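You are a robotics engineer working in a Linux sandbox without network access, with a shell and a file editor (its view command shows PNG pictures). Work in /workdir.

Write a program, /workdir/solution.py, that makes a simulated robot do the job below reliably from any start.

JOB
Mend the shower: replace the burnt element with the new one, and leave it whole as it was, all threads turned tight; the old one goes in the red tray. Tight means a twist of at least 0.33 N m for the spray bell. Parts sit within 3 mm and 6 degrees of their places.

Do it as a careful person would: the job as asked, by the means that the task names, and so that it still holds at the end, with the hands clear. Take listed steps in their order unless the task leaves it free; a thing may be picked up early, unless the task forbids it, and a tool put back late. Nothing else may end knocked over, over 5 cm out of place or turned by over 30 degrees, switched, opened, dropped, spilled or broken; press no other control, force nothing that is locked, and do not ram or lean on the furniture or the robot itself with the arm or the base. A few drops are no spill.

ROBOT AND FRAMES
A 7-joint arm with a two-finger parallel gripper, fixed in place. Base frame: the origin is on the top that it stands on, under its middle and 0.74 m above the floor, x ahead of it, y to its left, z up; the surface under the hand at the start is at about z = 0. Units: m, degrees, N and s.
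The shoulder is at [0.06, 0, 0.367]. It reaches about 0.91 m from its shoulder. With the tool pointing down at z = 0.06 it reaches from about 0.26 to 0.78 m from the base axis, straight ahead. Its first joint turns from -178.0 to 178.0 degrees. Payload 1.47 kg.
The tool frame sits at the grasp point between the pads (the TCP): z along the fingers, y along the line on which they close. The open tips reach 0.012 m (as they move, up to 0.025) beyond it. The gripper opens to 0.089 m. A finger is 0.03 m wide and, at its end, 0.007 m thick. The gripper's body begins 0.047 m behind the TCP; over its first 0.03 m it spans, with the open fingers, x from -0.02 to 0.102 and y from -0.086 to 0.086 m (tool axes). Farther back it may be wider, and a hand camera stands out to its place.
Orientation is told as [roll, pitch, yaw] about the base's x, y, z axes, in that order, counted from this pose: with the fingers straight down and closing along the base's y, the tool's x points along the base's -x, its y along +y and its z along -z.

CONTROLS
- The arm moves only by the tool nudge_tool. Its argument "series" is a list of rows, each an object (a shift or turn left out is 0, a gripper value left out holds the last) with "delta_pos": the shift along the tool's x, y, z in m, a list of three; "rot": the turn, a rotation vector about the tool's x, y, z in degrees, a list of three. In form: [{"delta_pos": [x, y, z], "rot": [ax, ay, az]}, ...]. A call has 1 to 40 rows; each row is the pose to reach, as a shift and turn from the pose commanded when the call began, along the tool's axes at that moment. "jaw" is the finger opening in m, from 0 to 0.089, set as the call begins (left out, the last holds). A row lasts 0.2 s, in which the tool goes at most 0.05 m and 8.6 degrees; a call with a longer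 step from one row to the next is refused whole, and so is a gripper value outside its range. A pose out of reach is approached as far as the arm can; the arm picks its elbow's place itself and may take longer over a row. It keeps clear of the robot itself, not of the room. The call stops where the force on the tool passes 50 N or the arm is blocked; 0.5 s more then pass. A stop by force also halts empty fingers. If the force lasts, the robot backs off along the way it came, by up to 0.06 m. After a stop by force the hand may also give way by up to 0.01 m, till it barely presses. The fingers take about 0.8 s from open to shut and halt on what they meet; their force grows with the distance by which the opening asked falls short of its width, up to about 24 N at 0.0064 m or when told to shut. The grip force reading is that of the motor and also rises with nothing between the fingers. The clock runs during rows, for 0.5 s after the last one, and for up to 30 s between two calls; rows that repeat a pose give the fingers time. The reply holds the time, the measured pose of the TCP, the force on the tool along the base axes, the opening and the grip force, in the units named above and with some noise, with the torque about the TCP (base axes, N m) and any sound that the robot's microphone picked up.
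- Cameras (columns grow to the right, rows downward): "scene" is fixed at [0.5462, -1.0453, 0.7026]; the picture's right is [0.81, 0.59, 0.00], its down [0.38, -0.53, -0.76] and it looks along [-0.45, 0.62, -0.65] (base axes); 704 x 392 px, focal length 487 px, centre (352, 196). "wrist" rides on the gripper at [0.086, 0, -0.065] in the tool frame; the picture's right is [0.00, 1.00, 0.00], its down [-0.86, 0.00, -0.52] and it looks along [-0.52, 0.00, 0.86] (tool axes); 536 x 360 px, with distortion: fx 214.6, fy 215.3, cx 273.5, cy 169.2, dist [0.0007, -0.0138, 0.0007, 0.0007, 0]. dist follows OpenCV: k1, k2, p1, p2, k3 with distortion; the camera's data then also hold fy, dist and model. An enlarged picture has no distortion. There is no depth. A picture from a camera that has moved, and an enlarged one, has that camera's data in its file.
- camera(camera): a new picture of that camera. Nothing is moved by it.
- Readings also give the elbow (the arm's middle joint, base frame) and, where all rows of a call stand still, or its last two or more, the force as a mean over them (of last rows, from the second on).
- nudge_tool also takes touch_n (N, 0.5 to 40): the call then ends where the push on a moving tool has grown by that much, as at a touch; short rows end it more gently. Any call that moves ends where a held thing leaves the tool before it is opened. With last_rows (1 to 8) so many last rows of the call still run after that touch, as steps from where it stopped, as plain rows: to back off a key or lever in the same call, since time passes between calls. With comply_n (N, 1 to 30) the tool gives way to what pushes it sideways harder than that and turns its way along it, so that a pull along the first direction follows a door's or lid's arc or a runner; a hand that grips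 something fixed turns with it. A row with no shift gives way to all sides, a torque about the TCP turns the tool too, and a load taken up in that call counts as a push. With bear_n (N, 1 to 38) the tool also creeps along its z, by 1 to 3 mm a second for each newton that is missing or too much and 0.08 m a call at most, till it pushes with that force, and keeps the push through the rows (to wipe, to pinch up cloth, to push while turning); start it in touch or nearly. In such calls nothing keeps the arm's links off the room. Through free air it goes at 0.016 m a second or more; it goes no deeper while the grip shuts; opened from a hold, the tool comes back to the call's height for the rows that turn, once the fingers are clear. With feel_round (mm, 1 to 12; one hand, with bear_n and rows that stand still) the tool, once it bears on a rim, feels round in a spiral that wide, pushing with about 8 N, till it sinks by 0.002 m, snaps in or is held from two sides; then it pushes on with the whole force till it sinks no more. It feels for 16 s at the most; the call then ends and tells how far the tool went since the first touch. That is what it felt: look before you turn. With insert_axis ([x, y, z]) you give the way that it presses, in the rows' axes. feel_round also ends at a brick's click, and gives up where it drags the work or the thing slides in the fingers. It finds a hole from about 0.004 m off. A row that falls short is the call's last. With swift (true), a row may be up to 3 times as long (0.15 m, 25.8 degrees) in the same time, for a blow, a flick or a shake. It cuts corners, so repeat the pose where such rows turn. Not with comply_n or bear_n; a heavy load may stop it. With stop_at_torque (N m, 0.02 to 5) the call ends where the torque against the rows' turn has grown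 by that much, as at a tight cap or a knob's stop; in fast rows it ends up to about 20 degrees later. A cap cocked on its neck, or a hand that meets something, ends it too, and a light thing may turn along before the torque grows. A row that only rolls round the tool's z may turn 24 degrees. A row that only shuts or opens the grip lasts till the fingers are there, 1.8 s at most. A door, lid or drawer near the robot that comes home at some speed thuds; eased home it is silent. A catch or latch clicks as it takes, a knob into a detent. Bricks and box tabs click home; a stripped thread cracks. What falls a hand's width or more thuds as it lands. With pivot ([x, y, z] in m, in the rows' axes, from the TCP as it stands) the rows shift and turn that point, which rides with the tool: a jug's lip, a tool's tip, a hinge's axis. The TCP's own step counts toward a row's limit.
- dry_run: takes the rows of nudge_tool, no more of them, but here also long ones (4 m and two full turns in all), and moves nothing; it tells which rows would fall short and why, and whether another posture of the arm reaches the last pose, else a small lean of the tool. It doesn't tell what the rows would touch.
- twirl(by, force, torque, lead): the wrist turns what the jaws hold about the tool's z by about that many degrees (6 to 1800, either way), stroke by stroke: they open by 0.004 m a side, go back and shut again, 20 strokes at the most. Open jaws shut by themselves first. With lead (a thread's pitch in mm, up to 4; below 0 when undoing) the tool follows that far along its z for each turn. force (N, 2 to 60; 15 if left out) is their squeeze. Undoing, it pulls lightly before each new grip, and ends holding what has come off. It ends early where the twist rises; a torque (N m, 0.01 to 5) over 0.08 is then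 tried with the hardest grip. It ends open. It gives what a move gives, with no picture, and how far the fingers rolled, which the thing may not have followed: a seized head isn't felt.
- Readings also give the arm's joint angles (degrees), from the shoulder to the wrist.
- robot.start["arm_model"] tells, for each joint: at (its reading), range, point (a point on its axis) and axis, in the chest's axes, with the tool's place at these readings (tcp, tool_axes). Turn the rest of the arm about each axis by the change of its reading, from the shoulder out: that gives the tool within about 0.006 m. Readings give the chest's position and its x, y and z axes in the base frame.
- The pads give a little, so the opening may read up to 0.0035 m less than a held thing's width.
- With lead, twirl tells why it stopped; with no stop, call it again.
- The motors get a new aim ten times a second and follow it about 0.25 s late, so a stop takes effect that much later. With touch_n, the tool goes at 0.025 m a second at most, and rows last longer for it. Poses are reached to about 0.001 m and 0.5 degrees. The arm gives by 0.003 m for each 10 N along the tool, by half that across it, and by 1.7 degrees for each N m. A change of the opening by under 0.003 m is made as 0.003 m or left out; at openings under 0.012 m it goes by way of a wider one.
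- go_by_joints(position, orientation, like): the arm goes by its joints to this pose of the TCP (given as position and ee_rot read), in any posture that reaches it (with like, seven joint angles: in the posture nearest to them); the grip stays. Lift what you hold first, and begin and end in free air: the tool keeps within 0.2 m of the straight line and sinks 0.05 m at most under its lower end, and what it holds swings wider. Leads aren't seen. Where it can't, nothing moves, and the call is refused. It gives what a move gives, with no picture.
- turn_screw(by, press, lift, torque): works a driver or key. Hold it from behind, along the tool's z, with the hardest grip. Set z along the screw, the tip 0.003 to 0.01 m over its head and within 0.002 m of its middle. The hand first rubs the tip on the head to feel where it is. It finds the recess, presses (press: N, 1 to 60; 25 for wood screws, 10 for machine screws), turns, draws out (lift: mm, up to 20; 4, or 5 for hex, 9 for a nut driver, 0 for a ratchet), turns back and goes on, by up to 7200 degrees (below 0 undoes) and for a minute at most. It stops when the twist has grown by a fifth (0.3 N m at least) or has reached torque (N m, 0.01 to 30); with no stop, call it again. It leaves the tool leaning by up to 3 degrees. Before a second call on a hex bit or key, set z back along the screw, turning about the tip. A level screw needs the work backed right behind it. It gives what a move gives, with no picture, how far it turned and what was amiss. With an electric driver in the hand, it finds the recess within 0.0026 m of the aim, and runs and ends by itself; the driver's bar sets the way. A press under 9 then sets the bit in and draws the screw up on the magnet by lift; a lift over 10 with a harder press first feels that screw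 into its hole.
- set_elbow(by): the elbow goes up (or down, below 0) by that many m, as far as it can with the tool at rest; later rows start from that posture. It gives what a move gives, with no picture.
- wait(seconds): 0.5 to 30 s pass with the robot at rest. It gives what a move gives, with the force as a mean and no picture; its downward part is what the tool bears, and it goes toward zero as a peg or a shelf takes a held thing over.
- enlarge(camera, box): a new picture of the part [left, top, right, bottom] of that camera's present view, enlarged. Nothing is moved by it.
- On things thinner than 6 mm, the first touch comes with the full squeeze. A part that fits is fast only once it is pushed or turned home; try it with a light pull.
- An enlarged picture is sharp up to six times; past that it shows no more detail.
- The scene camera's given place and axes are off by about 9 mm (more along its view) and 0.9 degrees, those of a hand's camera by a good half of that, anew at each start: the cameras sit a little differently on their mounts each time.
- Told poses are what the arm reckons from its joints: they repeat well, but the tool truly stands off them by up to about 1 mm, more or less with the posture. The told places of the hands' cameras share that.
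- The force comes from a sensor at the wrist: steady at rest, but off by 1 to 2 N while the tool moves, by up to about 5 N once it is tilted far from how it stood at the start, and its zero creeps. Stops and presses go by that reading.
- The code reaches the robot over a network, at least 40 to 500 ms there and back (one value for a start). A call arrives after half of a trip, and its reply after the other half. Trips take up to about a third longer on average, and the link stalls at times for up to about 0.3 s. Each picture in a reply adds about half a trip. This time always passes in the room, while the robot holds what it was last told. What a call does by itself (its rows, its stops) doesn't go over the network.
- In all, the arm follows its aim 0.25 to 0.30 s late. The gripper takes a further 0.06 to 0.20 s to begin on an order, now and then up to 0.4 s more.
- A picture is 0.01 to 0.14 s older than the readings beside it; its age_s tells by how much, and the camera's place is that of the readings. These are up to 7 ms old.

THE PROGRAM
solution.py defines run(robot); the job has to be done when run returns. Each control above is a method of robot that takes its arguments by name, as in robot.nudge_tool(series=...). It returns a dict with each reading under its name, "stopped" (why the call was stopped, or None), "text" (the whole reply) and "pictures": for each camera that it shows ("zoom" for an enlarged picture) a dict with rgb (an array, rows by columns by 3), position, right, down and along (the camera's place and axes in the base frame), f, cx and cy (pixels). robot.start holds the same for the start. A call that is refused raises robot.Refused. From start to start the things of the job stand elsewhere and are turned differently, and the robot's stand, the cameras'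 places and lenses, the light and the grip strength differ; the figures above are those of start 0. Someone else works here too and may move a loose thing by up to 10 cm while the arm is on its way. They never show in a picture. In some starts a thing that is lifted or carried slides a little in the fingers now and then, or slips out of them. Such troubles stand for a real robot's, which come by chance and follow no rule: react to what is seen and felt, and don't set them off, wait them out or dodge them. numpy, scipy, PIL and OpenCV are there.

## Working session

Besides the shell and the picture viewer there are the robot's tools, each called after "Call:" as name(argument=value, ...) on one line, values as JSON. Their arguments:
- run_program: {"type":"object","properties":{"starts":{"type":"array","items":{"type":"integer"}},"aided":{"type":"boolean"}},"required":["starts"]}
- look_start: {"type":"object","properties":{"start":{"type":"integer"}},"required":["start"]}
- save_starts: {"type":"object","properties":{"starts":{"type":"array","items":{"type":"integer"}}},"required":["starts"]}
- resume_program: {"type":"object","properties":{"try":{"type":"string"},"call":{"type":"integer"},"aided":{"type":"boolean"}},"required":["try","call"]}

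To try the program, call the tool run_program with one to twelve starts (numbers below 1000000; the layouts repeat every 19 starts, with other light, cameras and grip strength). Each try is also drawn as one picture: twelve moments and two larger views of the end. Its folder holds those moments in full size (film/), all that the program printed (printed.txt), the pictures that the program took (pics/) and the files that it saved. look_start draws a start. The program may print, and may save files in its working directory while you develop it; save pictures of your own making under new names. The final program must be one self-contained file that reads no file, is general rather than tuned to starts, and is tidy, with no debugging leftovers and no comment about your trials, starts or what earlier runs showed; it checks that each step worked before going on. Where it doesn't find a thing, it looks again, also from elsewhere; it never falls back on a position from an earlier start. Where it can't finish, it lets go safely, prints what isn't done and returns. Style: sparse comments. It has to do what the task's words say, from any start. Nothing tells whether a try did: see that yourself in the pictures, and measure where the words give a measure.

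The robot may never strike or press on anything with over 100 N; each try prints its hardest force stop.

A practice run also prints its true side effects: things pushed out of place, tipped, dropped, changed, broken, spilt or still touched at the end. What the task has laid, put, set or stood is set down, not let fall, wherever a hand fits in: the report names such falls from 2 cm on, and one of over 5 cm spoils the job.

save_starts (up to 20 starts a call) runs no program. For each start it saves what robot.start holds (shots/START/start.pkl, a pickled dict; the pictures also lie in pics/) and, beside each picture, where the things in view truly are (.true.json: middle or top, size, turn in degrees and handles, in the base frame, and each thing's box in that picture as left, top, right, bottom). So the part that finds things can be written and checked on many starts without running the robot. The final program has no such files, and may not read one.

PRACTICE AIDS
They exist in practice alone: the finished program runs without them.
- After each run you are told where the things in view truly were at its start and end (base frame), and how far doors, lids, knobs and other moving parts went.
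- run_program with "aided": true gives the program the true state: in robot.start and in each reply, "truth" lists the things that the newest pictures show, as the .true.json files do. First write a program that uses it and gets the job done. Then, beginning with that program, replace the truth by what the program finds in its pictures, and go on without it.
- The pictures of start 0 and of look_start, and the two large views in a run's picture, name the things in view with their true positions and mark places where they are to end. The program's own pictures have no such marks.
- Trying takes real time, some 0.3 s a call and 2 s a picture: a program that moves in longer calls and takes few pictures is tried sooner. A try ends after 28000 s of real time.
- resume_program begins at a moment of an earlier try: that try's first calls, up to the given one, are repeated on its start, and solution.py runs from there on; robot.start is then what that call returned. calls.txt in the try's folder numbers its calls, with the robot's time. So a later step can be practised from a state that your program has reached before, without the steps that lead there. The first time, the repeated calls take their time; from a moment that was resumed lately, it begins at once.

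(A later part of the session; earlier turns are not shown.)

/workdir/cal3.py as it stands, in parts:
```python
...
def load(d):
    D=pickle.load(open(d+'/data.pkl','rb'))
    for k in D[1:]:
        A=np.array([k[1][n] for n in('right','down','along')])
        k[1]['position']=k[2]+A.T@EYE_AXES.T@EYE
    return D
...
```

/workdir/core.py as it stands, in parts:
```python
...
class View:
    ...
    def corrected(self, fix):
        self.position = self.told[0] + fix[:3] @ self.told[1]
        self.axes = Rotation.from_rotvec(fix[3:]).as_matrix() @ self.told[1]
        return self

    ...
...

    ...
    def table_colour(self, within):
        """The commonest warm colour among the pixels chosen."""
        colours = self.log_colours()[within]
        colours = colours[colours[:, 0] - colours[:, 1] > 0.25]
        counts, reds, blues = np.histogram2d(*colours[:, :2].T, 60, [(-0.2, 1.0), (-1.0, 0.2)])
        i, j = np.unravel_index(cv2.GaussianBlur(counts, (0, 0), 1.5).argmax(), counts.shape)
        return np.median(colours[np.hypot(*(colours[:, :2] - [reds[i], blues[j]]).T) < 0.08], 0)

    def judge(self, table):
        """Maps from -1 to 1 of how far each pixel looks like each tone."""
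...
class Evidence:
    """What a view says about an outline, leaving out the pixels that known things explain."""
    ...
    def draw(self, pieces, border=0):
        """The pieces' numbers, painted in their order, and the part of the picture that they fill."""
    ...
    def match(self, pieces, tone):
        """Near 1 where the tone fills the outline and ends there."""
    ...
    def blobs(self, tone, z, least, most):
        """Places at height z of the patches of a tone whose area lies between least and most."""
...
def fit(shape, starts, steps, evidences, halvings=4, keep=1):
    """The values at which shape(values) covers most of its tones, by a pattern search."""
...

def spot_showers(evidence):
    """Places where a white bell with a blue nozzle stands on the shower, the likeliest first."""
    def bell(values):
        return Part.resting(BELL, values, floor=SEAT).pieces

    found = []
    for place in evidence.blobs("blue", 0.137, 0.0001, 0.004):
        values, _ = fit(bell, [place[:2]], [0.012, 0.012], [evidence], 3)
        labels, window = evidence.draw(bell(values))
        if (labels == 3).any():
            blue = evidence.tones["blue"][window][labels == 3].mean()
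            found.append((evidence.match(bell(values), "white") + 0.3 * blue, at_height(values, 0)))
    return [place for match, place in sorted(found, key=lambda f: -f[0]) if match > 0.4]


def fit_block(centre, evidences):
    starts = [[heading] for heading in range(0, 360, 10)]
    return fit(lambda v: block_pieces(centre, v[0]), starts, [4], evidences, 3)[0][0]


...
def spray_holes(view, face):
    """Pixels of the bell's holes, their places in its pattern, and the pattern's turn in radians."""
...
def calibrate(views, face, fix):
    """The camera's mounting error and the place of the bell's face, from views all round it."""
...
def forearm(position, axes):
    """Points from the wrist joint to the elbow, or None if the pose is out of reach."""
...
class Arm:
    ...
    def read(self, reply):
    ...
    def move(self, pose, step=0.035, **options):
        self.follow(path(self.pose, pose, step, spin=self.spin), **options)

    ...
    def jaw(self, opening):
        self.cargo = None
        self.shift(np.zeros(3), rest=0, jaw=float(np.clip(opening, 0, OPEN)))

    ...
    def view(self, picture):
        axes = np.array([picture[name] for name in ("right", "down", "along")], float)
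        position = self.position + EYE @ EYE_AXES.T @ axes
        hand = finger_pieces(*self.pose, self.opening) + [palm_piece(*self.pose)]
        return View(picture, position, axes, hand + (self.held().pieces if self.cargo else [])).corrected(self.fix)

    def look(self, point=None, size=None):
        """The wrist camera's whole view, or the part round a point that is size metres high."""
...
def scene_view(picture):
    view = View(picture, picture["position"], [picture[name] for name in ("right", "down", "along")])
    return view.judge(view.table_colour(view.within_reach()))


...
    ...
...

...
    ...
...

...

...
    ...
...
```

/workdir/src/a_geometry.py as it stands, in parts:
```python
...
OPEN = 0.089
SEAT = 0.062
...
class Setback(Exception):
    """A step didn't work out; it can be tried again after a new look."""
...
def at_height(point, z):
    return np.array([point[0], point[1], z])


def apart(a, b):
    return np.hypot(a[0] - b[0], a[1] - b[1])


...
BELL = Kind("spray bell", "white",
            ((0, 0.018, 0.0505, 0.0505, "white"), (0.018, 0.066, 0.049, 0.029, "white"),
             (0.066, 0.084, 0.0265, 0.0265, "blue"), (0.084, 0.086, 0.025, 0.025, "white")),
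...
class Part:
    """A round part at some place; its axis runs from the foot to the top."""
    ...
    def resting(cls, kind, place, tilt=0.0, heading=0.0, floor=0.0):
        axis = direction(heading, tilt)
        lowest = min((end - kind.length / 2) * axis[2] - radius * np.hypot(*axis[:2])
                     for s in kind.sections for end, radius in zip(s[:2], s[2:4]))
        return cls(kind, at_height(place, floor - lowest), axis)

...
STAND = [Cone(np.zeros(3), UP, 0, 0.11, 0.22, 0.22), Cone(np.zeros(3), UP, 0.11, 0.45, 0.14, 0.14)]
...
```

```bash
        ways = [(part.foot + part.axis * (kind.waist + shift) - 0.011 * UP, heading + turn, kind.width, 40 * abs(shift))
                for shift in (0, 0.005, 0.01) for turn in (0, 180)]
        if kind is not BELL:
            ways += [(part.centre + direction(heading + 90) * shift - 0.009 * UP, heading + turn, kind.length, 0.5 + 40 * abs(shift))
                     for shift in (-0.006, 0, 0.006) for turn in (90, 270)]
    for (tips, camera, width, cost), pitch, roll, gap in itertools.product(ways, (0, -15, 15, -30, 30), (0, -12, 12), (0.02, 0.01)):
        axes = tool_axes(camera, pitch, roll)
        floor = 0.0035 + 0.015 * abs(axes[2, 0]) + (width + gap + 0.014) / 2 * abs(axes[2, 1])
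        pose = pinch(at_height(tips, max(tips[2], floor)), axes, width)
        yield Grasp(pose, width, cost + abs(pitch) / 40 + abs(roll) / 15 + 30 * (0.02 - gap), width + gap)


def turning_grasps(part):
    """Slanting grasps from which a turn of the wrist stands a lying part up, or lays an upturned one down."""
    kind = part.kind
    lying = part.tilt < 150
    turn = part.tilt if lying else 180 - kind.lying_tilt
    pitch = turn / 2 + 7
    for heading in [heading_of(part.axis) + 180] if lying else outward(part.centre) + np.arange(-90, 91, 45):
        axes = tool_axes(heading, pitch)
        tips = part.foot + part.axis * kind.waist
        tips = tips + axes[:, 2] * np.clip((tips[2] - 0.0155) / -axes[2, 2], -0.02, 0.008 * lying)
        start = pinch(tips, axes, kind.width)
        end = pinch(tips, tool_axes(heading, pitch - turn), kind.width)
        moved = part.carried(start, end)
        landed = Part.resting(kind, moved.centre, moved.tilt, heading_of(moved.axis))
        if abs(spin_of(*start)) < 112:
            yield Grasp(start, kind.width, 0.0, then=(end[0] + landed.centre - moved.centre, end[1]))


# ---------------------------------------------------------------- the workbench

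class Bench:
    """What stands where, and the moves that any part needs."""

    MAP = np.stack(np.meshgrid(*[np.arange(-1, 1, 0.01)] * 2, [0.0]), -1)[:, :, 0]

    def __init__(self, robot):
        self.robot, self.arm = robot, Arm(robot)
        self.shower, self.tray = None, None
        self.fixed = []
        self.parts = {}
        self.bare = np.zeros(self.MAP.shape[:2], bool)

    def known(self, *without):
        things = [thing for thing in (self.tray, *self.parts.values()) if thing and thing not in without]
        return self.fixed + [piece for thing in things for piece in thing.pieces]

    def evidence(self, view, *without):
        return Evidence(view, self.known(*without) + STAND)

    def note_bare_table(self, view):
        u, v = np.moveaxis(view.project(self.MAP).astype(np.float32), -1, 0)
        table = np.float32((view.tones["table"] > 0) & self.evidence(view).open)
        self.bare |= (cv2.remap(table, u, v, cv2.INTER_LINEAR) > 0.9) & (view.depth(self.MAP) > 0.05)

    def spots(self, radius, cost):
        """Places on the bare table with room round them, the cheapest first."""
        bare = cv2.morphologyEx(np.uint8(self.bare), cv2.MORPH_CLOSE, np.ones((3, 3)))
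        room = cv2.distanceTransform(bare, cv2.DIST_L2, 5)[::2, ::2].ravel() * 0.01
        places = self.MAP[::2, ::2].reshape(-1, 3)
        reach = np.hypot(*(places - SHOULDER)[:, :2].T)
        room = np.minimum(room, distance_to(self.known() + STAND, places + 0.01 * UP)) - radius
        usable = (room > 0.035) & (reach > 0.33) & (reach < 0.66)
        places, crowding = places[usable], 3 * np.maximum(0.075 - room[usable], 0)
        return places[np.argsort([cost(place) for place in places] + crowding)]

    def travel(self, pose):
        """Up, across at the lowest clear height, and down."""
        arm, obstacles = self.arm, self.known()
        for height in np.arange(max(arm.position[2], pose[0][2]), 0.42, 0.01).tolist() or [pose[0][2]]:
            above = at_height(arm.position, height), arm.axes
            across = path(above, (at_height(pose[0], height), pose[1]), 0.03, spin=arm.spin)
            gaps = (clearance(p, arm.opening, obstacles, arm.held(p)) for p in across)
            if all(gap > 0.015 or gap == -1 for gap in gaps):
                break
        rise = path(arm.pose, above) if height > arm.position[2] + 0.002 else []
        sink = path(across[-1], pose, 0.025) if height > pose[0][2] + 0.002 else []
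        arm.follow(rise + across + sink)

    def hover(self, point, distance, *without):
        """Goes where the wrist camera has an open view of a point."""
        obstacles, options = self.known(*without) + STAND, []
        for spin, lean, extra in itertools.product(range(-135, 136, 45), (0, 15, 30, 45), (0, 0.06, 0.18)):
            axes = leaning(point, outward(point) + spin, lean)
            pose = point - (distance + extra) * axes[:, 2], axes
            if clearance(pose, OPEN, self.known()) > 0.015:
                sight = distance_to(obstacles, np.linspace(point, pose[0] + axes @ EYE, 12)[1:]).min()
                options.append((lean / 40 + 6 * extra + abs(spin - self.arm.spin) / 400 + abs(spin) / 400
                                - 40 * min(sight, 0.04), pose))
        if not options:
            raise Setback("there is no place to look from")
        self.arm.jaw(OPEN)
        self.travel(min(options, key=lambda option: option[0])[1])

    def lookouts(self, place):
        """Wide views of a place, then of the table round it."""
        ring = [at_height(place, 0) + 0.2 * direction(outward(place) + a) for a in (0, 120, 240)]
        stands = [(place, 0.13), (place, 0.28)] + [(p, 0.28) for p in ring]
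        for point, distance in stands:
            try:
                self.hover(point, distance, *self.parts.values())
            except Setback:
                continue
            yield self.glance()

    def glance(self):
        """A wide view, with the places of the loose things in it brought up to date."""
        view = self.arm.look()
        self.note_bare_table(view)
        return view

    def inspect(self, part):
        """The part's pose from a close-up, or None if it isn't there."""
        view = self.arm.look(part.centre, 2.2 * max(part.kind.length, 2 * part.kind.radius))
        self.closeup = self.evidence(view, self.parts.get(part.kind))
        seen, match = fit_part(part.kind, self.closeup, part.centre)
        if match > 0.45:
            self.parts[part.kind] = seen
            return seen
        return None

    def find(self, kind):
        last = self.parts.get(kind)
        near = last.centre if last else self.shower
        for view in self.lookouts(at_height(near, kind.length / 2)):
            for guess, _ in spot_parts(kind, self.evidence(view, last), near)[:3]:
                if part := self.inspect(guess):
                    return part
        raise Setback(f"the {kind.name} isn't found")

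    def find_tray(self):
        for view in self.lookouts(self.tray.centre if self.tray else self.shower):
            tray, match = spot_tray(self.evidence(view, self.tray))
            if match > 0.5:
                self.tray = tray
                return tray
        raise Setback("the red tray isn't found")

    def choose(self, part, grasps, least=0.002):
        """The best of the grasps that the hand can get to, or None."""
        obstacles, best = self.known(self.parts.get(part.kind)), (np.inf, None)
        for grasp in sorted(grasps, key=lambda g: g.cost):
            spin = spin_of(*grasp.pose)
            cost = grasp.cost + abs(spin) / 600 + abs(spin - self.arm.spin) / 600
            if cost >= best[0] or abs(spin) > 152:
                continue
            poses = [grasp.pose, grasp.backed(0.025), grasp.backed(0.05)]
            if grasp.then:
                poses += path(*[(p + 0.05 * UP, axes) for p, axes in (grasp.pose, grasp.then)], turn=25) + [grasp.then]
            gap = min(clearance(pose, grasp.opening, obstacles) for pose in poses)
            cost += 200 * max(0.01 - gap, 0)
            if gap > least and cost < best[0]:
                best = cost, grasp
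        return best[1]

    def close_on(self, part, grasp):
        """From the pose before a grasp: in, shut and check."""
        arm = self.arm
        arm.jaw(grasp.opening)
        near = grasp.backed(part.kind.grip_depth + 0.008)
        arm.settle(near)
        if arm.feel(grasp.pose[0] - near[0], 6):
            arm.move(near)
            raise Setback(f"the fingers met something at the {part.kind.name}")
        arm.settle(grasp.pose, 0.0006)
        arm.grip(part, grasp.width)
        self.parts.pop(part.kind, None)

    def take(self, part, grasps, least=0.002):
        """Picks a loose part up, after a last look from just before it."""
        grasp = self.choose(part, grasps(part), least)
        for _ in range(3):
            if grasp is None:
                raise Setback(f"the hand can't get at the {part.kind.name}")
            self.travel(grasp.backed(0.05))
            earlier, part = grasp, self.inspect(part)
            if part is None:
                raise Setback("the part is no longer where it was seen")
            grasp = self.choose(part, grasps(part), least)
            if grasp and apart(grasp.pose[0], earlier.pose[0]) < 0.008 and angle_between(grasp.pose[1], earlier.pose[1]) < 5:
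                self.close_on(part, grasp)
                return grasp
        raise Setback(f"the {part.kind.name} keeps moving")

    def let_go(self, back=0.05):
        part = self.arm.held()
        if part:
            self.parts[part.kind] = part
        self.arm.jaw(self.arm.opening + 0.018)
        self.arm.shift(-back * self.arm.axes[:, 2], 0.012)

    def set_down(self, pose):
        """Lowers the held part at a pose of the hand till it rests, and lets go."""
        above = pose[0] + 0.022 * UP, pose[1]
        self.travel(above)
        self.arm.settle(above, 0.0015)
        if not self.arm.feel(-0.032 * UP):
            raise Setback("nothing was there to set the part on")
        self.let_go()

    def poses_at(self, place, floor=0.0, turns=range(-180, 180, 30), lean=0.0):
        """Poses of the hand that rest the held part at a place, the least turn of the wrist first."""
        arm, poses = self.arm, []
        for turn in turns:
            axes = turned(direction(outward(place) - 90), lean) @ turned(UP, turn) @ arm.axes
            part = arm.held((np.zeros(3), axes))
            rested = Part.resting(part.kind, place, part.tilt, heading_of(part.axis), floor)
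            poses.append((rested.centre - part.centre, axes))
        poses = [pose for pose in poses if abs(spin_of(*pose)) < 150]
        return sorted(poses, key=lambda pose: abs(spin_of(*pose) - arm.spin) + 0.5 * abs(spin_of(*pose)))

    def park(self):
        """Sets the held part down on a free spot, out of the way of the others."""
        part = self.arm.held()
        others = [other.centre for other in self.parts.values()]

        def cost(place):
            crowding = sum(max(0.11 + part.kind.radius - apart(place, other), 0) for other in others)
            return apart(place, self.shower) + 3 * crowding

        for place in self.spots(part.kind.radius, cost)[:40]:
            for pose in self.poses_at(place):
                if clearance(pose, OPEN, self.known()) > 0.015:
                    return self.set_down(pose)
        raise Setback(f"there is no room for the {part.kind.name}")

    def lay_out(self):
        """Lays the held part where there is room to stand it up."""
        start = self.arm.held()

        def cost(place):
            return apart(place, start.centre) + apart(place, self.shower) + 2 * abs(apart(place, SHOULDER) - 0.5)

        for place, spin in itertools.product(self.spots(start.kind.radius, cost)[:120], (90, -90, 60, -60)):
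            turn = outward(place) + spin + 180 - heading_of(start.axis)
            for pose in self.poses_at(place, turns=[turn]):
                part = self.arm.held(pose)
                if self.choose(part, turning_grasps(part), 0.025) and clearance(pose, OPEN, self.known()) > 0.01:
                    return self.set_down(pose)
        raise Setback(f"there is no room to turn the {start.kind.name}")

    def upright(self, kind):
        """Finds a loose part and stands it up if need be."""
        for _ in range(6):
            part = self.find(kind)
            if part.tilt < 30:
                return part
            if self.choose(part, turning_grasps(part), 0.015):
                grasp = self.take(part, turning_grasps, 0.01)
                self.arm.shift(0.05 * UP, 0.012)
                self.arm.move((grasp.then[0] + 0.04 * UP, grasp.then[1]))
                self.set_down(grasp.then)
            else:
                self.take(part, loose_grasps)
                self.arm.shift(0.03 * UP, 0.012)
                self.lay_out()
        raise Setback(f"the {kind.name} won't stand")


# ---------------------------------------------------------------- the job

class Repair(Bench):
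    STROKE = 280.0

    def seated(self, kind, raised=0.0):
        return Part.resting(kind, self.shower, floor=SEAT + raised)

    def over_shower(self, z, spin=0.0):
        return at_height(self.shower, z), tool_axes(outward(self.shower) + spin)

    def shower_guesses(self):
        yield from spot_showers(Evidence(scene_view(self.robot.start["pictures"]["scene"]), STAND))[:3]
        arm = self.arm
        first = outward(arm.position)
        for swing in (0, 35, 70, 105, 70, 35, 0, -35, -70, -105):
            heading = np.clip(first + swing, -160, 160)
            arm.move((at_height(SHOULDER + 0.55 * direction(heading), 0.38), tool_axes(heading)))
            view = arm.look()
            yield from spot_showers(Evidence(view.judge(view.table_colour(view.within_reach())), STAND))[:2]

    def survey(self):
        """Finds the shower, sets the wrist camera true on its holes, and maps what stands round it."""
        arm = self.arm
        arm.jaw(OPEN)
        arm.move((at_height(arm.position, max(arm.position[2], 0.33)), arm.axes))
        for guess in self.shower_guesses():
            self.shower = guess
            spins = np.array([120, 0, -120]) * (1 if arm.spin > 0 else -1)
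            if forearm(*self.over_shower(0.33)) is None:
                continue
            arm.move(self.over_shower(0.33, spins[0]))
            view = arm.look()
            arm.table = view.table_colour(view.within_reach())
            places = [p for p in spot_showers(Evidence(view.judge(arm.table), STAND)) if apart(p, guess) < 0.1]
            if places:
                break
        else:
            raise Setback("the shower isn't found")
        self.shower = places[0]
        face = self.seated(BELL).top
        wide, close = [view], [arm.look(face, 0.09)]
        for spin in spins[1:]:
            arm.move(self.over_shower(0.33, spin))
            wide.append(arm.look())
            close.append(arm.look(face, 0.09))
        arm.fix, face = calibrate(close, face, arm.fix)
        self.shower = at_height(face, 0)
        for spin in spins[::-1]:
            arm.move(self.over_shower(0.185, spin))
            close.append(arm.look(face, 0.075))
        arm.fix, face = calibrate(close, face, arm.fix)
        self.shower = at_height(face, 0)
        self.map_bench([view.corrected(arm.fix) for view in wide])

    def map_bench(self, views):
        self.fixed, self.parts = body_pieces(self.shower), {BELL: self.seated(BELL)}
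        self.fixed += block_pieces(self.shower, fit_block(self.shower, [self.evidence(view) for view in views]))
        self.fixed += fit_leaflet(self.shower, [self.evidence(view) for view in views])
        tray, match = max((spot_tray(self.evidence(view)) for view in views), key=lambda found: found[1])
        self.tray = tray if match > 0.5 else None
        found = [f for view in views for f in spot_parts(NEW, self.evidence(view), self.shower)[:1] if f[1] > 0.5]
        if found:
            self.parts[NEW] = max(found, key=lambda f: f[1])[0]
        for view in views:
            self.note_bare_table(view)
        if not self.tray:
            self.find_tray()
        if not found:
            self.find(NEW)

    def touch_top(self, kind, spin=0.0):
        """Rests the shut fingertips on the part in the shower and gives the height of its top."""
        arm = self.arm
        above = self.over_shower(self.seated(kind).top[2] + 0.014 + tip_reach(0), spin)
        self.travel(above)
        arm.jaw(0)
        arm.settle(above)
        if not arm.feel(-0.02 * UP):
            return None
        return arm.position[2] - tip_reach(0)

    def leave_top(self):
        self.arm.shift(0.02 * UP)

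    def grip_seated(self, kind, spin=0.0, raised=0.0):
        part = self.seated(kind, raised)
        grasp = top_grasp(part, outward(self.shower) + spin)
        self.travel(grasp.backed(kind.grip_depth + 0.015))
        self.close_on(part, grasp)

    def regrip_bell(self, spin):
        arm, bell = self.arm, self.arm.held()
        height = arm.position[2]
        arm.jaw(0.068)
        self.parts[BELL] = bell
        arm.roll(arm.spin - spin, 23)
        arm.settle(self.over_shower(height, spin), 0.0006)
        arm.grip(bell, BELL.width)
        del self.parts[BELL]

    def holds_fast(self):
        """Whether the part in the fingers resists a light pull."""
        arm = self.arm
        arm.rest()
        before = arm.force[2]
        arm.shift(0.004 * UP, rest=2)
        fast = arm.force[2] < before - 4
        arm.shift(-0.004 * UP)
        return fast

    def unscrew(self):
        arm = self.arm
        for stroke in range(8):
            arm.roll(-self.STROKE, 14, LEAD)
            if not self.holds_fast():
                return
            self.regrip_bell(-self.STROKE / 2)
        raise Setback("the bell doesn't come loose")

    def bell_off(self):
        self.tops = {BELL: self.touch_top(BELL, self.arm.spin)}
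        self.leave_top()
        self.grip_seated(BELL, -self.STROKE / 2)
        self.unscrew()
        self.lift_out()
        self.parts[COVER] = self.seated(COVER)
        self.park()

    def lift_out(self, over=None):
        arm = self.arm
        arm.shift(0.012 * UP, 0.003)
        top = {BELL: SEAT + COVER.length, COVER: SEAT + BURNT.length}.get(arm.cargo.kind, NECK_TOP)
        arm.shift((top + 0.015 - arm.held().foot[2]) * UP, 0.012)

    def cover_off(self):
        self.tops[COVER] = self.touch_top(COVER)
        self.leave_top()
        self.grip_seated(COVER)
        self.lift_out()
        self.parts[BURNT] = self.seated(BURNT)
        self.park()

    def burnt_out(self):
        arm = self.arm
        self.find_tray()
        self.tops[NEW] = self.touch_top(BURNT)
        self.leave_top()
        self.grip_seated(BURNT)
        self.lift_out()
        for lean in range(0, 46, 5):
            for pose in self.poses_at(self.tray.centre, TRAY_FLOOR, lean=lean):
                if clearance(pose, 0.045, self.known(self.tray)) > 0.01:
                    self.set_down(pose)
                    return
        raise Setback("the tray is out of reach")

    def tab_grasps(self, part):
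        heading = tab_heading(part, self.closeup)
        if heading is None:
            raise Setback("the element's tabs aren't seen")
        return [top_grasp(part, heading + turn) for turn in (0, 180)]

    def element_in(self):
        arm = self.arm
        self.travel(self.over_shower(0.125))
        blade, heading, match = fit_blade(self.shower, Evidence(arm.look(self.shower + SEAT * UP, 0.05)))
        if match < 0.6:
            raise Setback("the contact isn't seen")
        self.take(self.upright(NEW), self.tab_grasps)
        arm.shift(0.03 * UP, 0.012)
        spin = wrap(heading - outward(self.shower), 180)
        self.lower_onto(spin, NECK_TOP + 0.015, BLADE_TOP + 0.003)
        self.let_go(0.03)
        self.touch_top(NEW, spin)
        self.press_home()
        self.leave_top()

    def press_home(self):
        arm = self.arm
        for _ in range(25):
            arm.shift(np.r_[arm.force[:2] * 0.0002, -0.002], rest=2)
            if "snap" in arm.text or arm.force[2] > 40:
                break
        arm.shift(UP * arm.force[2] / 2000)

    def lower_onto(self, spin, clear, near):
        """Carries the held part over the shower with its foot at the clear height, and feels it down."""
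        arm = self.arm
        axes = tool_axes(outward(self.shower) + spin)
        foot = arm.held((np.zeros(3), axes)).foot
        self.travel((at_height(self.shower, clear) - foot, axes))
        arm.settle((at_height(self.shower, clear) - foot, axes))
        arm.feel((near - clear) * UP, 4)
        arm.settle((at_height(self.shower, near) - foot, axes), 0.0003)
        arm.feel((SEAT - 0.004 - near) * UP, 4)
        return arm.held().foot[2] - SEAT

    def standing_grasps(self, part):
        return [top_grasp(part, outward(part.centre) + spin) for spin in range(-150, 151, 30)]

    def cover_on(self):
        self.take(self.upright(COVER), self.standing_grasps)
        self.arm.shift(0.03 * UP, 0.012)
        self.parts.pop(NEW)
        self.travel((at_height(self.arm.position, 0.19), self.arm.axes))
        self.lower_onto(0, SEAT + NEW.length + 0.015, NECK_TOP)
        self.let_go(0.03)
        self.touch_top(COVER)
        self.leave_top()

    def bell_on(self):
        arm = self.arm
        self.take(self.upright(BELL), self.standing_grasps)
        arm.shift(0.03 * UP, 0.012)
        self.parts.pop(COVER)
        self.travel((at_height(self.arm.position, 0.235), self.arm.axes))
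        self.lower_onto(self.STROKE / 2, SEAT + COVER.length + 0.015, NECK_TOP + 0.005)
        for stroke in range(8):
            arm.shift(-0.001 * UP)
            arm.roll(self.STROKE, 12, LEAD, stop_at_torque=0.15)
            if arm.stopped:
                break
            self.regrip_bell(self.STROKE / 2)
        self.regrip_bell(60)
        arm.rest()
        zero = arm.twist
        for _ in range(40):
            arm.roll(2)
            if arm.twist - zero > TWIST_WANTED:
                break
        self.let_go(0.03)
        self.touch_top(BELL)
        self.leave_top()


def run(robot):
    job = Repair(robot)
    for step in (job.survey, job.bell_off, job.cover_off, job.burnt_out, job.element_in, job.cover_on, job.bell_on):
        step()
    job.arm.move(job.over_shower(0.33))
E
python3 - <<'E'
import re
s=open('/workdir/src/a_geometry.py').read()
s=s.replace("import itertools\n","import functools\nimport itertools\n")
s=s.replace('''

# ---------------------------------------------------------------- geometry''','''

class Slipped(Setback):
    pass


# ---------------------------------------------------------------- geometry''')
s=s.replace("    grip_depth: float\n","    grip_depth: float\n    waist: float\n")
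s=s.replace("95.5, 0.0245, 0.024)","95.5, 0.0245, 0.024, 0.027)").replace("90.0, 0.0455, 0.025)","90.0, 0.0455, 0.025, 0.028)").replace("109.0, 0.0525, 0.016)","109.0, 0.0525, 0.016, 0.08)")
open('/workdir/src/a_geometry.py','w').write(s)
s=open('/workdir/src/b_vision.py').read()
s=s.replace('''    def pixels(self):
        return np.dstack(np.meshgrid(*map(np.arange, self.size)))
''','''    def within_reach(self):
        """The pixels that look at the level of the table where the arm works."""
        places = self.on_level(np.dstack(np.meshgrid(*map(np.arange, self.size))), 0)
        reach = np.linalg.norm((places - SHOULDER)[..., :2], axis=-1)
        return (reach > 0.3) & (reach < 0.8)
''')
open('/workdir/src/b_vision.py','w').write(s)
E
sed -i 's/w.pixels()/np.dstack(np.meshgrid(*map(np.arange,w.size)))/' t_tones.py
cat > src/z_dev.py <<'E'


# ================================================================ DEV
import pickle as _pickle, traceback as _tb, time as _time
np.set_printoptions(precision=4, suppress=True, linewidth=200)
_LOG = []; _PICS = []; _ST = {'n': 0, 't': 0}
def _log(*a): _LOG.append(' '.join(str(x) for x in a))
def _say(*a): _log('##', *a); print(f"[{_ST['t']:.0f}s c{_ST['n']}]", *a)
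class _Robot:
    def __init__(s, r): s.r = r; s.start = r.start; s.Refused = r.Refused; s.truth = {}
    def __getattr__(s, name):
        def call(**k):
            _ST['n'] += 1
            r = getattr(s.r, name)(**k)
            for t in r.get('truth', []) or []: s.truth[t['name']] = t
            if 'position' in r and name not in ('enlarge', 'camera'):
                _ST['t'] = r['time']
                skip = ('joints allow', 'stopped', 'elbow', 'chest', 'time', 'position', 'ee_rot', 'wrist_force', 'torque', 'opening', 'gripper_force', 'joint angles', 'mean force')
                ex = [x for x in r['text'].split('\n') if not x.startswith(skip)]
                o = {a: b for a, b in k.items() if a != 'series'}
                _log(_ST['n'], r['time'], name[:3], len(k.get('series', [])), o or '', r['position'], r['ee_rot'], 'F', r.get('mean force', r['wrist_force']), 'T', r['torque'][2], 'o', r['opening'], 'q', [int(x) for x in r['joint angles']], (r['stopped'] or '')[:90], *ex)
            else: _log(_ST['n'], name, k)
            return r
        return call
def _short(x):
    if isinstance(x, Part): return f"<{x.kind.name} {np.round(x.centre*1000,1)} t{x.tilt:.0f} h{heading_of(x.axis):.0f}>"
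    if isinstance(x, Kind): return x.name
    if isinstance(x, Tray): return f"<tray {np.round(x.centre*1000)}>"
    if isinstance(x, Grasp): return f"<grasp w{x.width} o{x.opening:.3f} c{x.cost:.2f} spin{spin_of(*x.pose):.0f} lean{np.linalg.norm(lean_and_heading(x.pose[1])[0]):.0f}>"
    if isinstance(x, (float, np.floating)): return f"{x:.4f}"
    if isinstance(x, np.ndarray) and x.size <= 6: return str(x)
    if isinstance(x, (tuple, list)) and len(x) < 5: return '(' + ','.join(_short(y) for y in x) + ')'
    if isinstance(x, (int, bool, str, type(None), np.bool_)): return str(x)
    return '.'
def _trace(owner, name, loud=False):
    f = owner[name] if isinstance(owner, dict) else getattr(owner, name, None)
    if f is None: return
    def g(*a, **k):
        if not isinstance(owner, dict): _log('>>', name, *[_short(x) for x in a[1:]])
        try: r = f(*a, **k)
        except Setback as e:
            if not getattr(e, 'told', 0): e.told = 1; _say('SETBACK in', name, e)
            raise
        if r is not None: _log('<<', name, _short(r))
        return r
    if isinstance(owner, dict): owner[name] = g
    else: setattr(owner, name, g)
for _n in ('fit_part', 'fit_blade', 'tab_heading', 'calibrate', 'spot_tray', 'spot_showers', 'fit_held'):
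    if _n in globals(): _trace(globals(), _n)
for _c in (Bench, Repair):
    for _n, _f in list(vars(_c).items()):
        if callable(_f) and _n not in ('__init__', 'known', 'evidence', 'note_bare_table', 'spots', 'choose', 'poses_at', 'seated', 'over_shower', 'lookouts', 'shower_guesses', 'standing_grasps', 'leave_top'): _trace(_c, _n)
_look = Arm.look
def _look2(s, *a, **k):
    v = _look(s, *a, **k)
    _PICS.append(dict(n=_ST['n'], told=v.told, focal=v.focal, middle=v.middle, fix=s.fix.copy(), table=s.table, pose=s.pose, opening=s.opening, cargo=s.cargo and (s.cargo.kind.name, s.cargo.centre, s.cargo.axis), truth=dict(s.robot.truth), args=a))
    return v
Arm.look = _look2
_run = run
def run(robot):
    try: _run(_Robot(robot))
    except Exception as e:
        _say('ENDED', repr(e)); _log(_tb.format_exc())
        if not isinstance(e, Setback): print(_tb.format_exc()[-700:])
    open('log.txt', 'w').write('\n'.join(_LOG)); _pickle.dump(_PICS, open('pics.pkl', 'wb'))
E
cat > build.sh <<'E'
#!/bin/bash
cd /workdir; cat src/[a-e]_*.py > core.py
if [ "$1" = final ]; then cp core.py solution.py; else cat core.py src/z_dev.py $1 > solution.py; fi
python3 -c "import solution" && wc -l core.py
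E
chmod +x build.sh; ./build.sh && python3 - <<'E'
from core import *
import cal3
print(EYE_AXES, cal3.EYE_AXES.T)
E
python3 t_find.py | cut -c1-150; python3 t_small.py
```

```text
1263 core.py
[[ 0.    1.    0.  ]
 [-0.86  0.   -0.52]
 [-0.52  0.    0.86]] [[ 0.    1.    0.  ]
 [-0.86  0.   -0.52]
 [-0.52  0.    0.86]]
0 block 0.0 tray [0.71, np.float64(0.32), 0.82] [-0.066  1.137] el [[(0.82, 2)], [(0.86, 2)], [(0.74, 2)]] 0.6 0.7
     [-1.    0.5  -0.08] 95.5 -0.5 0.93 0.1 [2, 1, 1, 14, 12]
1 block 0.0 tray [0.59, 0.0, 0.64] [1.284 1.548] el [[(0.77, 2)], [], [(0.74, 3)]] 0.5 0.2
     [ 1.    0.   -0.08] 95.5 0.5 0.96 0.1 [1, 1, 17]
4 block 0.0 tray [0.81, np.float64(0.15), 0.69] [0.068 1.675] el [[(0.78, 1)], [(0.8, 2)], [(0.71, 2)]] 0.6 0.3
     [ 0.5  -0.5  -0.08] 95.5 -1.0 0.96 0.1 [2, 1, 2, 25, 27]
5 block 0.0 tray [0.84, 0.0, 0.81] [-2.358  2.482] el [[(0.75, 2)], [(0.7, 2), (0.35, 1325)], [(0.76, 1)]] 0.6 0.4
     [ 0.5  -1.   -0.08] 95.5 0.0 0.95 0.1 [11, 13]
6 block 0.0 tray [0.74, 0.0, 0.75] [1.543 0.987] el [[(0.7, 1)], [(0.83, 1)], [(0.72, 1)]] 0.6 0.4
     [ 0.   -1.   -0.08] 95.5 -1.0 0.84 0.1 [1, 2, 1, 2, 23, 24]
7 block 0.0 tray [0.89, 0.0, 0.73] [-2.868  0.804] el [[(0.8, 1)], [(0.89, 1)], [(0.83, 2)]] 0.6 0.4
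     [ 0.    0.5  -0.08] 95.5 -1.0 0.97 0.1 [2, 23]
8 block 0.0 tray [0.85, 0.0, 0.64] [-4.178  3.971] el [[(0.75, 1)], [], [(0.76, 1)]] 0.7 0.3
     [ 0.   -1.   -0.08] 95.5 0.5 0.92 0.1 [1, 2, 18, 20]
10 block 0.0 tray [0.59, 0.77, np.float64(0.26)] [ 1.143 -0.615] el [[(0.7, 2)], [(0.73, 1)], [(0.61, 1)]] 0.6 0.3
     [ 0.5  -0.5  -0.08] 95.5 -0.5 0.81 0.1 [2, 1, 0, 3]
12 block 0.0 tray [0.83, np.float64(0.21), 0.71] [0.004 1.512] el [[(0.71, 1)], [(0.82, 1)], [(0.33, 21)]] 0.6 1.0
     [ 0.5  -0.5  -0.08] 95.5 -0.5 0.83 0.1 [2, 1, 1, 16, 13]
15 block 1.0 tray [0.75, 0.0, 0.69] [1.277 4.37 ] el [[(0.45, 2)], [(0.78, 1)], [(0.5, 2)]] 0.6 0.4
     [ 0.5  -0.5  -0.08] 95.5 1.0 0.56 0.1 [2, 2, 2, 27]
16 block 0.0 tray [0.92, 0.0, 0.86] [-1.15  0.25] el [[(0.81, 2)], [(0.83, 2)], [(0.85, 2)]] 0.6 0.5
     [ 0.5  -1.   -0.08] 95.5 -0.5 0.96 0.1 [18]
17 block 0.0 tray [0.86, np.float64(0.24), 0.86] [0.253 0.65 ] el [[(0.69, 1)], [(0.87, 0)], [(0.8, 1)]] 0.7 0.4
     [ 0.   -1.   -0.08] 95.5 -0.0 0.96 0.1 [1, 9, 10]
[ 0.001  0.001 -0.   ]
blade [-0.6 -0.2  0. ] 135.0 0.9513051509857178
blade [ 0.  -0.4  0. ] 133.5 0.8782486915588379
[-0.056 -0.559  0.024] 0.0 0.8246029615402222 5.943425157975337 -1.5565748420246628
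```

```bash
cd /workdir && python3 - <<'E'
s=open('src/c_find.py').read()
a=s.index("def spot_showers"); b=s.index("def fit_block")
s=s[:a]+'''def spot_showers(evidence, hints=()):
    """Places where a white bell with a blue nozzle stands on the shower, the likeliest first."""
    def bell(values):
        return Part.resting(BELL, values, floor=SEAT).pieces

    found = []
    for place in [*hints, *evidence.blobs("blue", 0.137, 0.0001, 0.004), *evidence.blobs("white", 0.1, 0.004, 0.02)]:
        values, _ = fit(bell, [place[:2]], [0.012, 0.012], [evidence], 3)
        labels, window = evidence.draw(bell(values))
        if (labels == 3).any() and all(apart(values, other) > 0.03 for _, other in found):
            blue = evidence.tones["blue"][window][labels == 3].mean()
            found.append((evidence.match(bell(values), "white") + 0.2 * blue, at_height(values, 0)))
    return [place for match, place in sorted(found, key=lambda f: -f[0]) if match > 0.3]


'''+s[b:]
open('src/c_find.py','w').write(s)
s=open('src/e_job.py').read()
a=s.index("    def survey(self):"); b=s.index("    def map_bench")
s=s[:a]+'''    def sight_shower(self, guess):
        """Views from high above a guess, which only the shower's holes confirm."""
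        arm, self.shower = self.arm, guess
        if forearm(*self.over_shower(0.33)) is None:
            raise Setback("out of reach")
        wide, close = [], []
        for spin in np.array([120, 0, -120]) * (1 if arm.spin > 0 else -1):
            arm.move(self.over_shower(0.33, spin))
            wide.append(arm.look())
            if not close:
                arm.table = wide[0].table_colour(wide[0].within_reach())
                places = spot_showers(Evidence(wide[0].judge(arm.table), STAND), [guess])
                self.shower = next((place for place in places if apart(place, guess) < 0.1), guess)
            close.append(arm.look(self.seated(BELL).top, 0.09))
            spray_holes(close[-1], self.seated(BELL).top)
        return wide, close

    def survey(self):
        """Finds the shower, sets the wrist camera true on its holes, and maps what stands round it."""
        arm = self.arm
        arm.jaw(OPEN)
        arm.move((at_height(arm.position, max(arm.position[2], 0.33)), arm.axes))
        for guess in self.shower_guesses():
            with contextlib.suppress(Setback):
                wide, close = self.sight_shower(guess)
                arm.fix, face = calibrate(close, self.seated(BELL).top, arm.fix)
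                break
        else:
            raise Setback("the shower isn't found")
        self.shower = at_height(face, 0)
        for spin in np.array([120, 0, -120]) * (1 if arm.spin > 0 else -1):
            arm.move(self.over_shower(0.185, spin))
            close.append(arm.look(face, 0.075))
        arm.fix, face = calibrate(close, face, arm.fix)
        self.shower = at_height(face, 0)
        self.map_bench([view.corrected(arm.fix) for view in wide])

'''+s[b:]
open('src/e_job.py','w').write(s)
s=open('src/a_geometry.py').read()
s=s.replace("import functools\n","import contextlib\nimport functools\n")
open('src/a_geometry.py','w').write(s)
E
./build.sh && cat > t_scene.py <<'E'
from core import *
import pickle,json,glob
for d in sorted(glob.glob('shots/*'),key=lambda d:int(d[6:])):
    s=pickle.load(open(d+'/start.pkl','rb')); T={}
    for c in ('scene','wrist'):
        for t in json.load(open(f'{d}/pics/000_{c}.true.json'))['things']: T[t['name']]=t
    v=scene_view(s['pictures']['scene'])
    print(d,[round(apart(p,T['spray bell']['centre'])*1000) for p in spot_showers(Evidence(v,STAND))],end='; ')
E
python3 t_scene.py
```

```text
1267 core.py
shots/0 [15]; shots/1 [17]; shots/2 [17]; shots/3 [24]; shots/4 [27]; shots/5 [13]; shots/6 [24]; shots/7 [23]; shots/8 [19]; shots/9 [18]; shots/10 [4]; shots/11 [4]; shots/12 [13]; shots/13 [5]; shots/14 [17]; shots/15 [26]; shots/16 [18]; shots/17 [11]; shots/18 [18]; 
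```

Call:
run_program(starts=[0,10,7,8], aided=true)

```text
start 0: the program ran to its end; ended at 224 s after 139 calls; force stops 0; side effects: none; picture: runs/013_start0/film.png
truly, at the start (base frame, m): new element middle [0.128, -0.567, 0.015], turned -64.0 degrees; spray bell middle [0.219, -0.488, 0.105], turned -45.0 degrees; scrap tray top [0.301, -0.647, 0.004], turned 48.0 degrees
truly, at the end (base frame, m): heating chamber cover middle [0.402, -0.521, 0.028], turned -15.0 degrees; new element middle [0.127, -0.568, 0.015], turned -98.0 degrees; spray bell middle [0.02, -0.401, 0.043], turned -35.0 degrees; burnt element middle [0.3, -0.648, 0.028], turned -45.0 degrees; scrap tray top [0.301, -0.647, 0.004], turned 48.0 degrees; red tray middle [0.301, -0.647, 0.011], turned 48.0 degrees; shower leaflet middle [0.427, -0.304, 0.133], turned -38.0 degrees
[224s c139] SETBACK in close_on the fingers didn't close on the new element
[224s c139] ENDED Setback("the fingers didn't close on the new element")

start 10: the program ran to its end; ended at 248 s after 133 calls; force stops 0; side effects: none; picture: runs/013_start10/film.png
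truly, at the start (base frame, m): new element middle [0.526, 0.347, 0.015], turned 17.0 degrees; spray bell middle [0.573, 0.276, 0.105], turned -135.0 degrees; scrap tray top [0.401, 0.106, 0.004], turned 164.0 degrees
truly, at the end (base frame, m): heating chamber cover middle [0.5, 0.482, 0.028], turned -105.0 degrees; new element middle [0.538, 0.358, 0.015], turned 87.0 degrees; spray bell middle [0.36, 0.302, 0.043], turned -95.0 degrees; burnt element middle [0.403, 0.106, 0.028], turned -138.0 degrees; scrap tray top [0.401, 0.106, 0.004], turned 164.0 degrees; red tray middle [0.401, 0.106, 0.011], turned 164.0 degrees; shower leaflet middle [0.704, 0.048, 0.133], turned -143.0 degrees
[248s c133] SETBACK in close_on the fingers didn't close on the new element
[248s c133] ENDED Setback("the fingers didn't close on the new element")

start 7: the program ran to its end; ended at 102 s after 62 calls; force stops 0; side effects: none; picture: runs/013_start7/film.png
truly, at the start (base frame, m): new element middle [0.419, -0.535, 0.015], turned 103.0 degrees; spray bell middle [0.29, -0.488, 0.105], turned -45.0 degrees; scrap tray top [0.594, -0.615, 0.004], turned -52.0 degrees
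truly, at the end (base frame, m): new element middle [0.419, -0.535, 0.015], turned 103.0 degrees; spray bell middle [0.29, -0.488, 0.114], turned -1.0 degrees; scrap tray top [0.594, -0.615, 0.004], turned -52.0 degrees; shower leaflet middle [0.452, -0.289, 0.133], turned -61.0 degrees; red tray middle [0.594, -0.615, 0.011], turned -52.0 degrees
[102s c62] SETBACK in lift_out the spray bell slipped out of the fingers
[102s c62] ENDED Slipped('the spray bell slipped out of the fingers')

start 8: the program ran to its end; ended at 214 s after 130 calls; force stops 0; side effects: none; picture: runs/013_start8/film.png
truly, at the start (base frame, m): new element middle [0.731, -0.331, 0.015], turned -2.0 degrees; spray bell middle [0.45, -0.24, 0.105], turned 0.0 degrees; scrap tray top [0.723, -0.224, 0.004], turned -18.0 degrees; shower leaflet middle [0.542, 0.033, 0.133], turned 16.0 degrees
truly, at the end (base frame, m): heating chamber cover middle [0.281, -0.32, 0.028], turned -30.0 degrees; new element middle [0.732, -0.331, 0.015], turned -1.0 degrees; spray bell middle [0.441, -0.42, 0.043], turned 7.0 degrees; burnt element middle [0.724, -0.224, 0.028], turned 0.0 degrees; scrap tray top [0.723, -0.224, 0.004], turned -18.0 degrees; red tray middle [0.723, -0.224, 0.011], turned -18.0 degrees; shower leaflet middle [0.542, 0.033, 0.133], turned 16.0 degrees
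[214s c130] SETBACK in close_on the fingers didn't close on the new element
[214s c130] ENDED Setback("the fingers didn't close on the new element")
```

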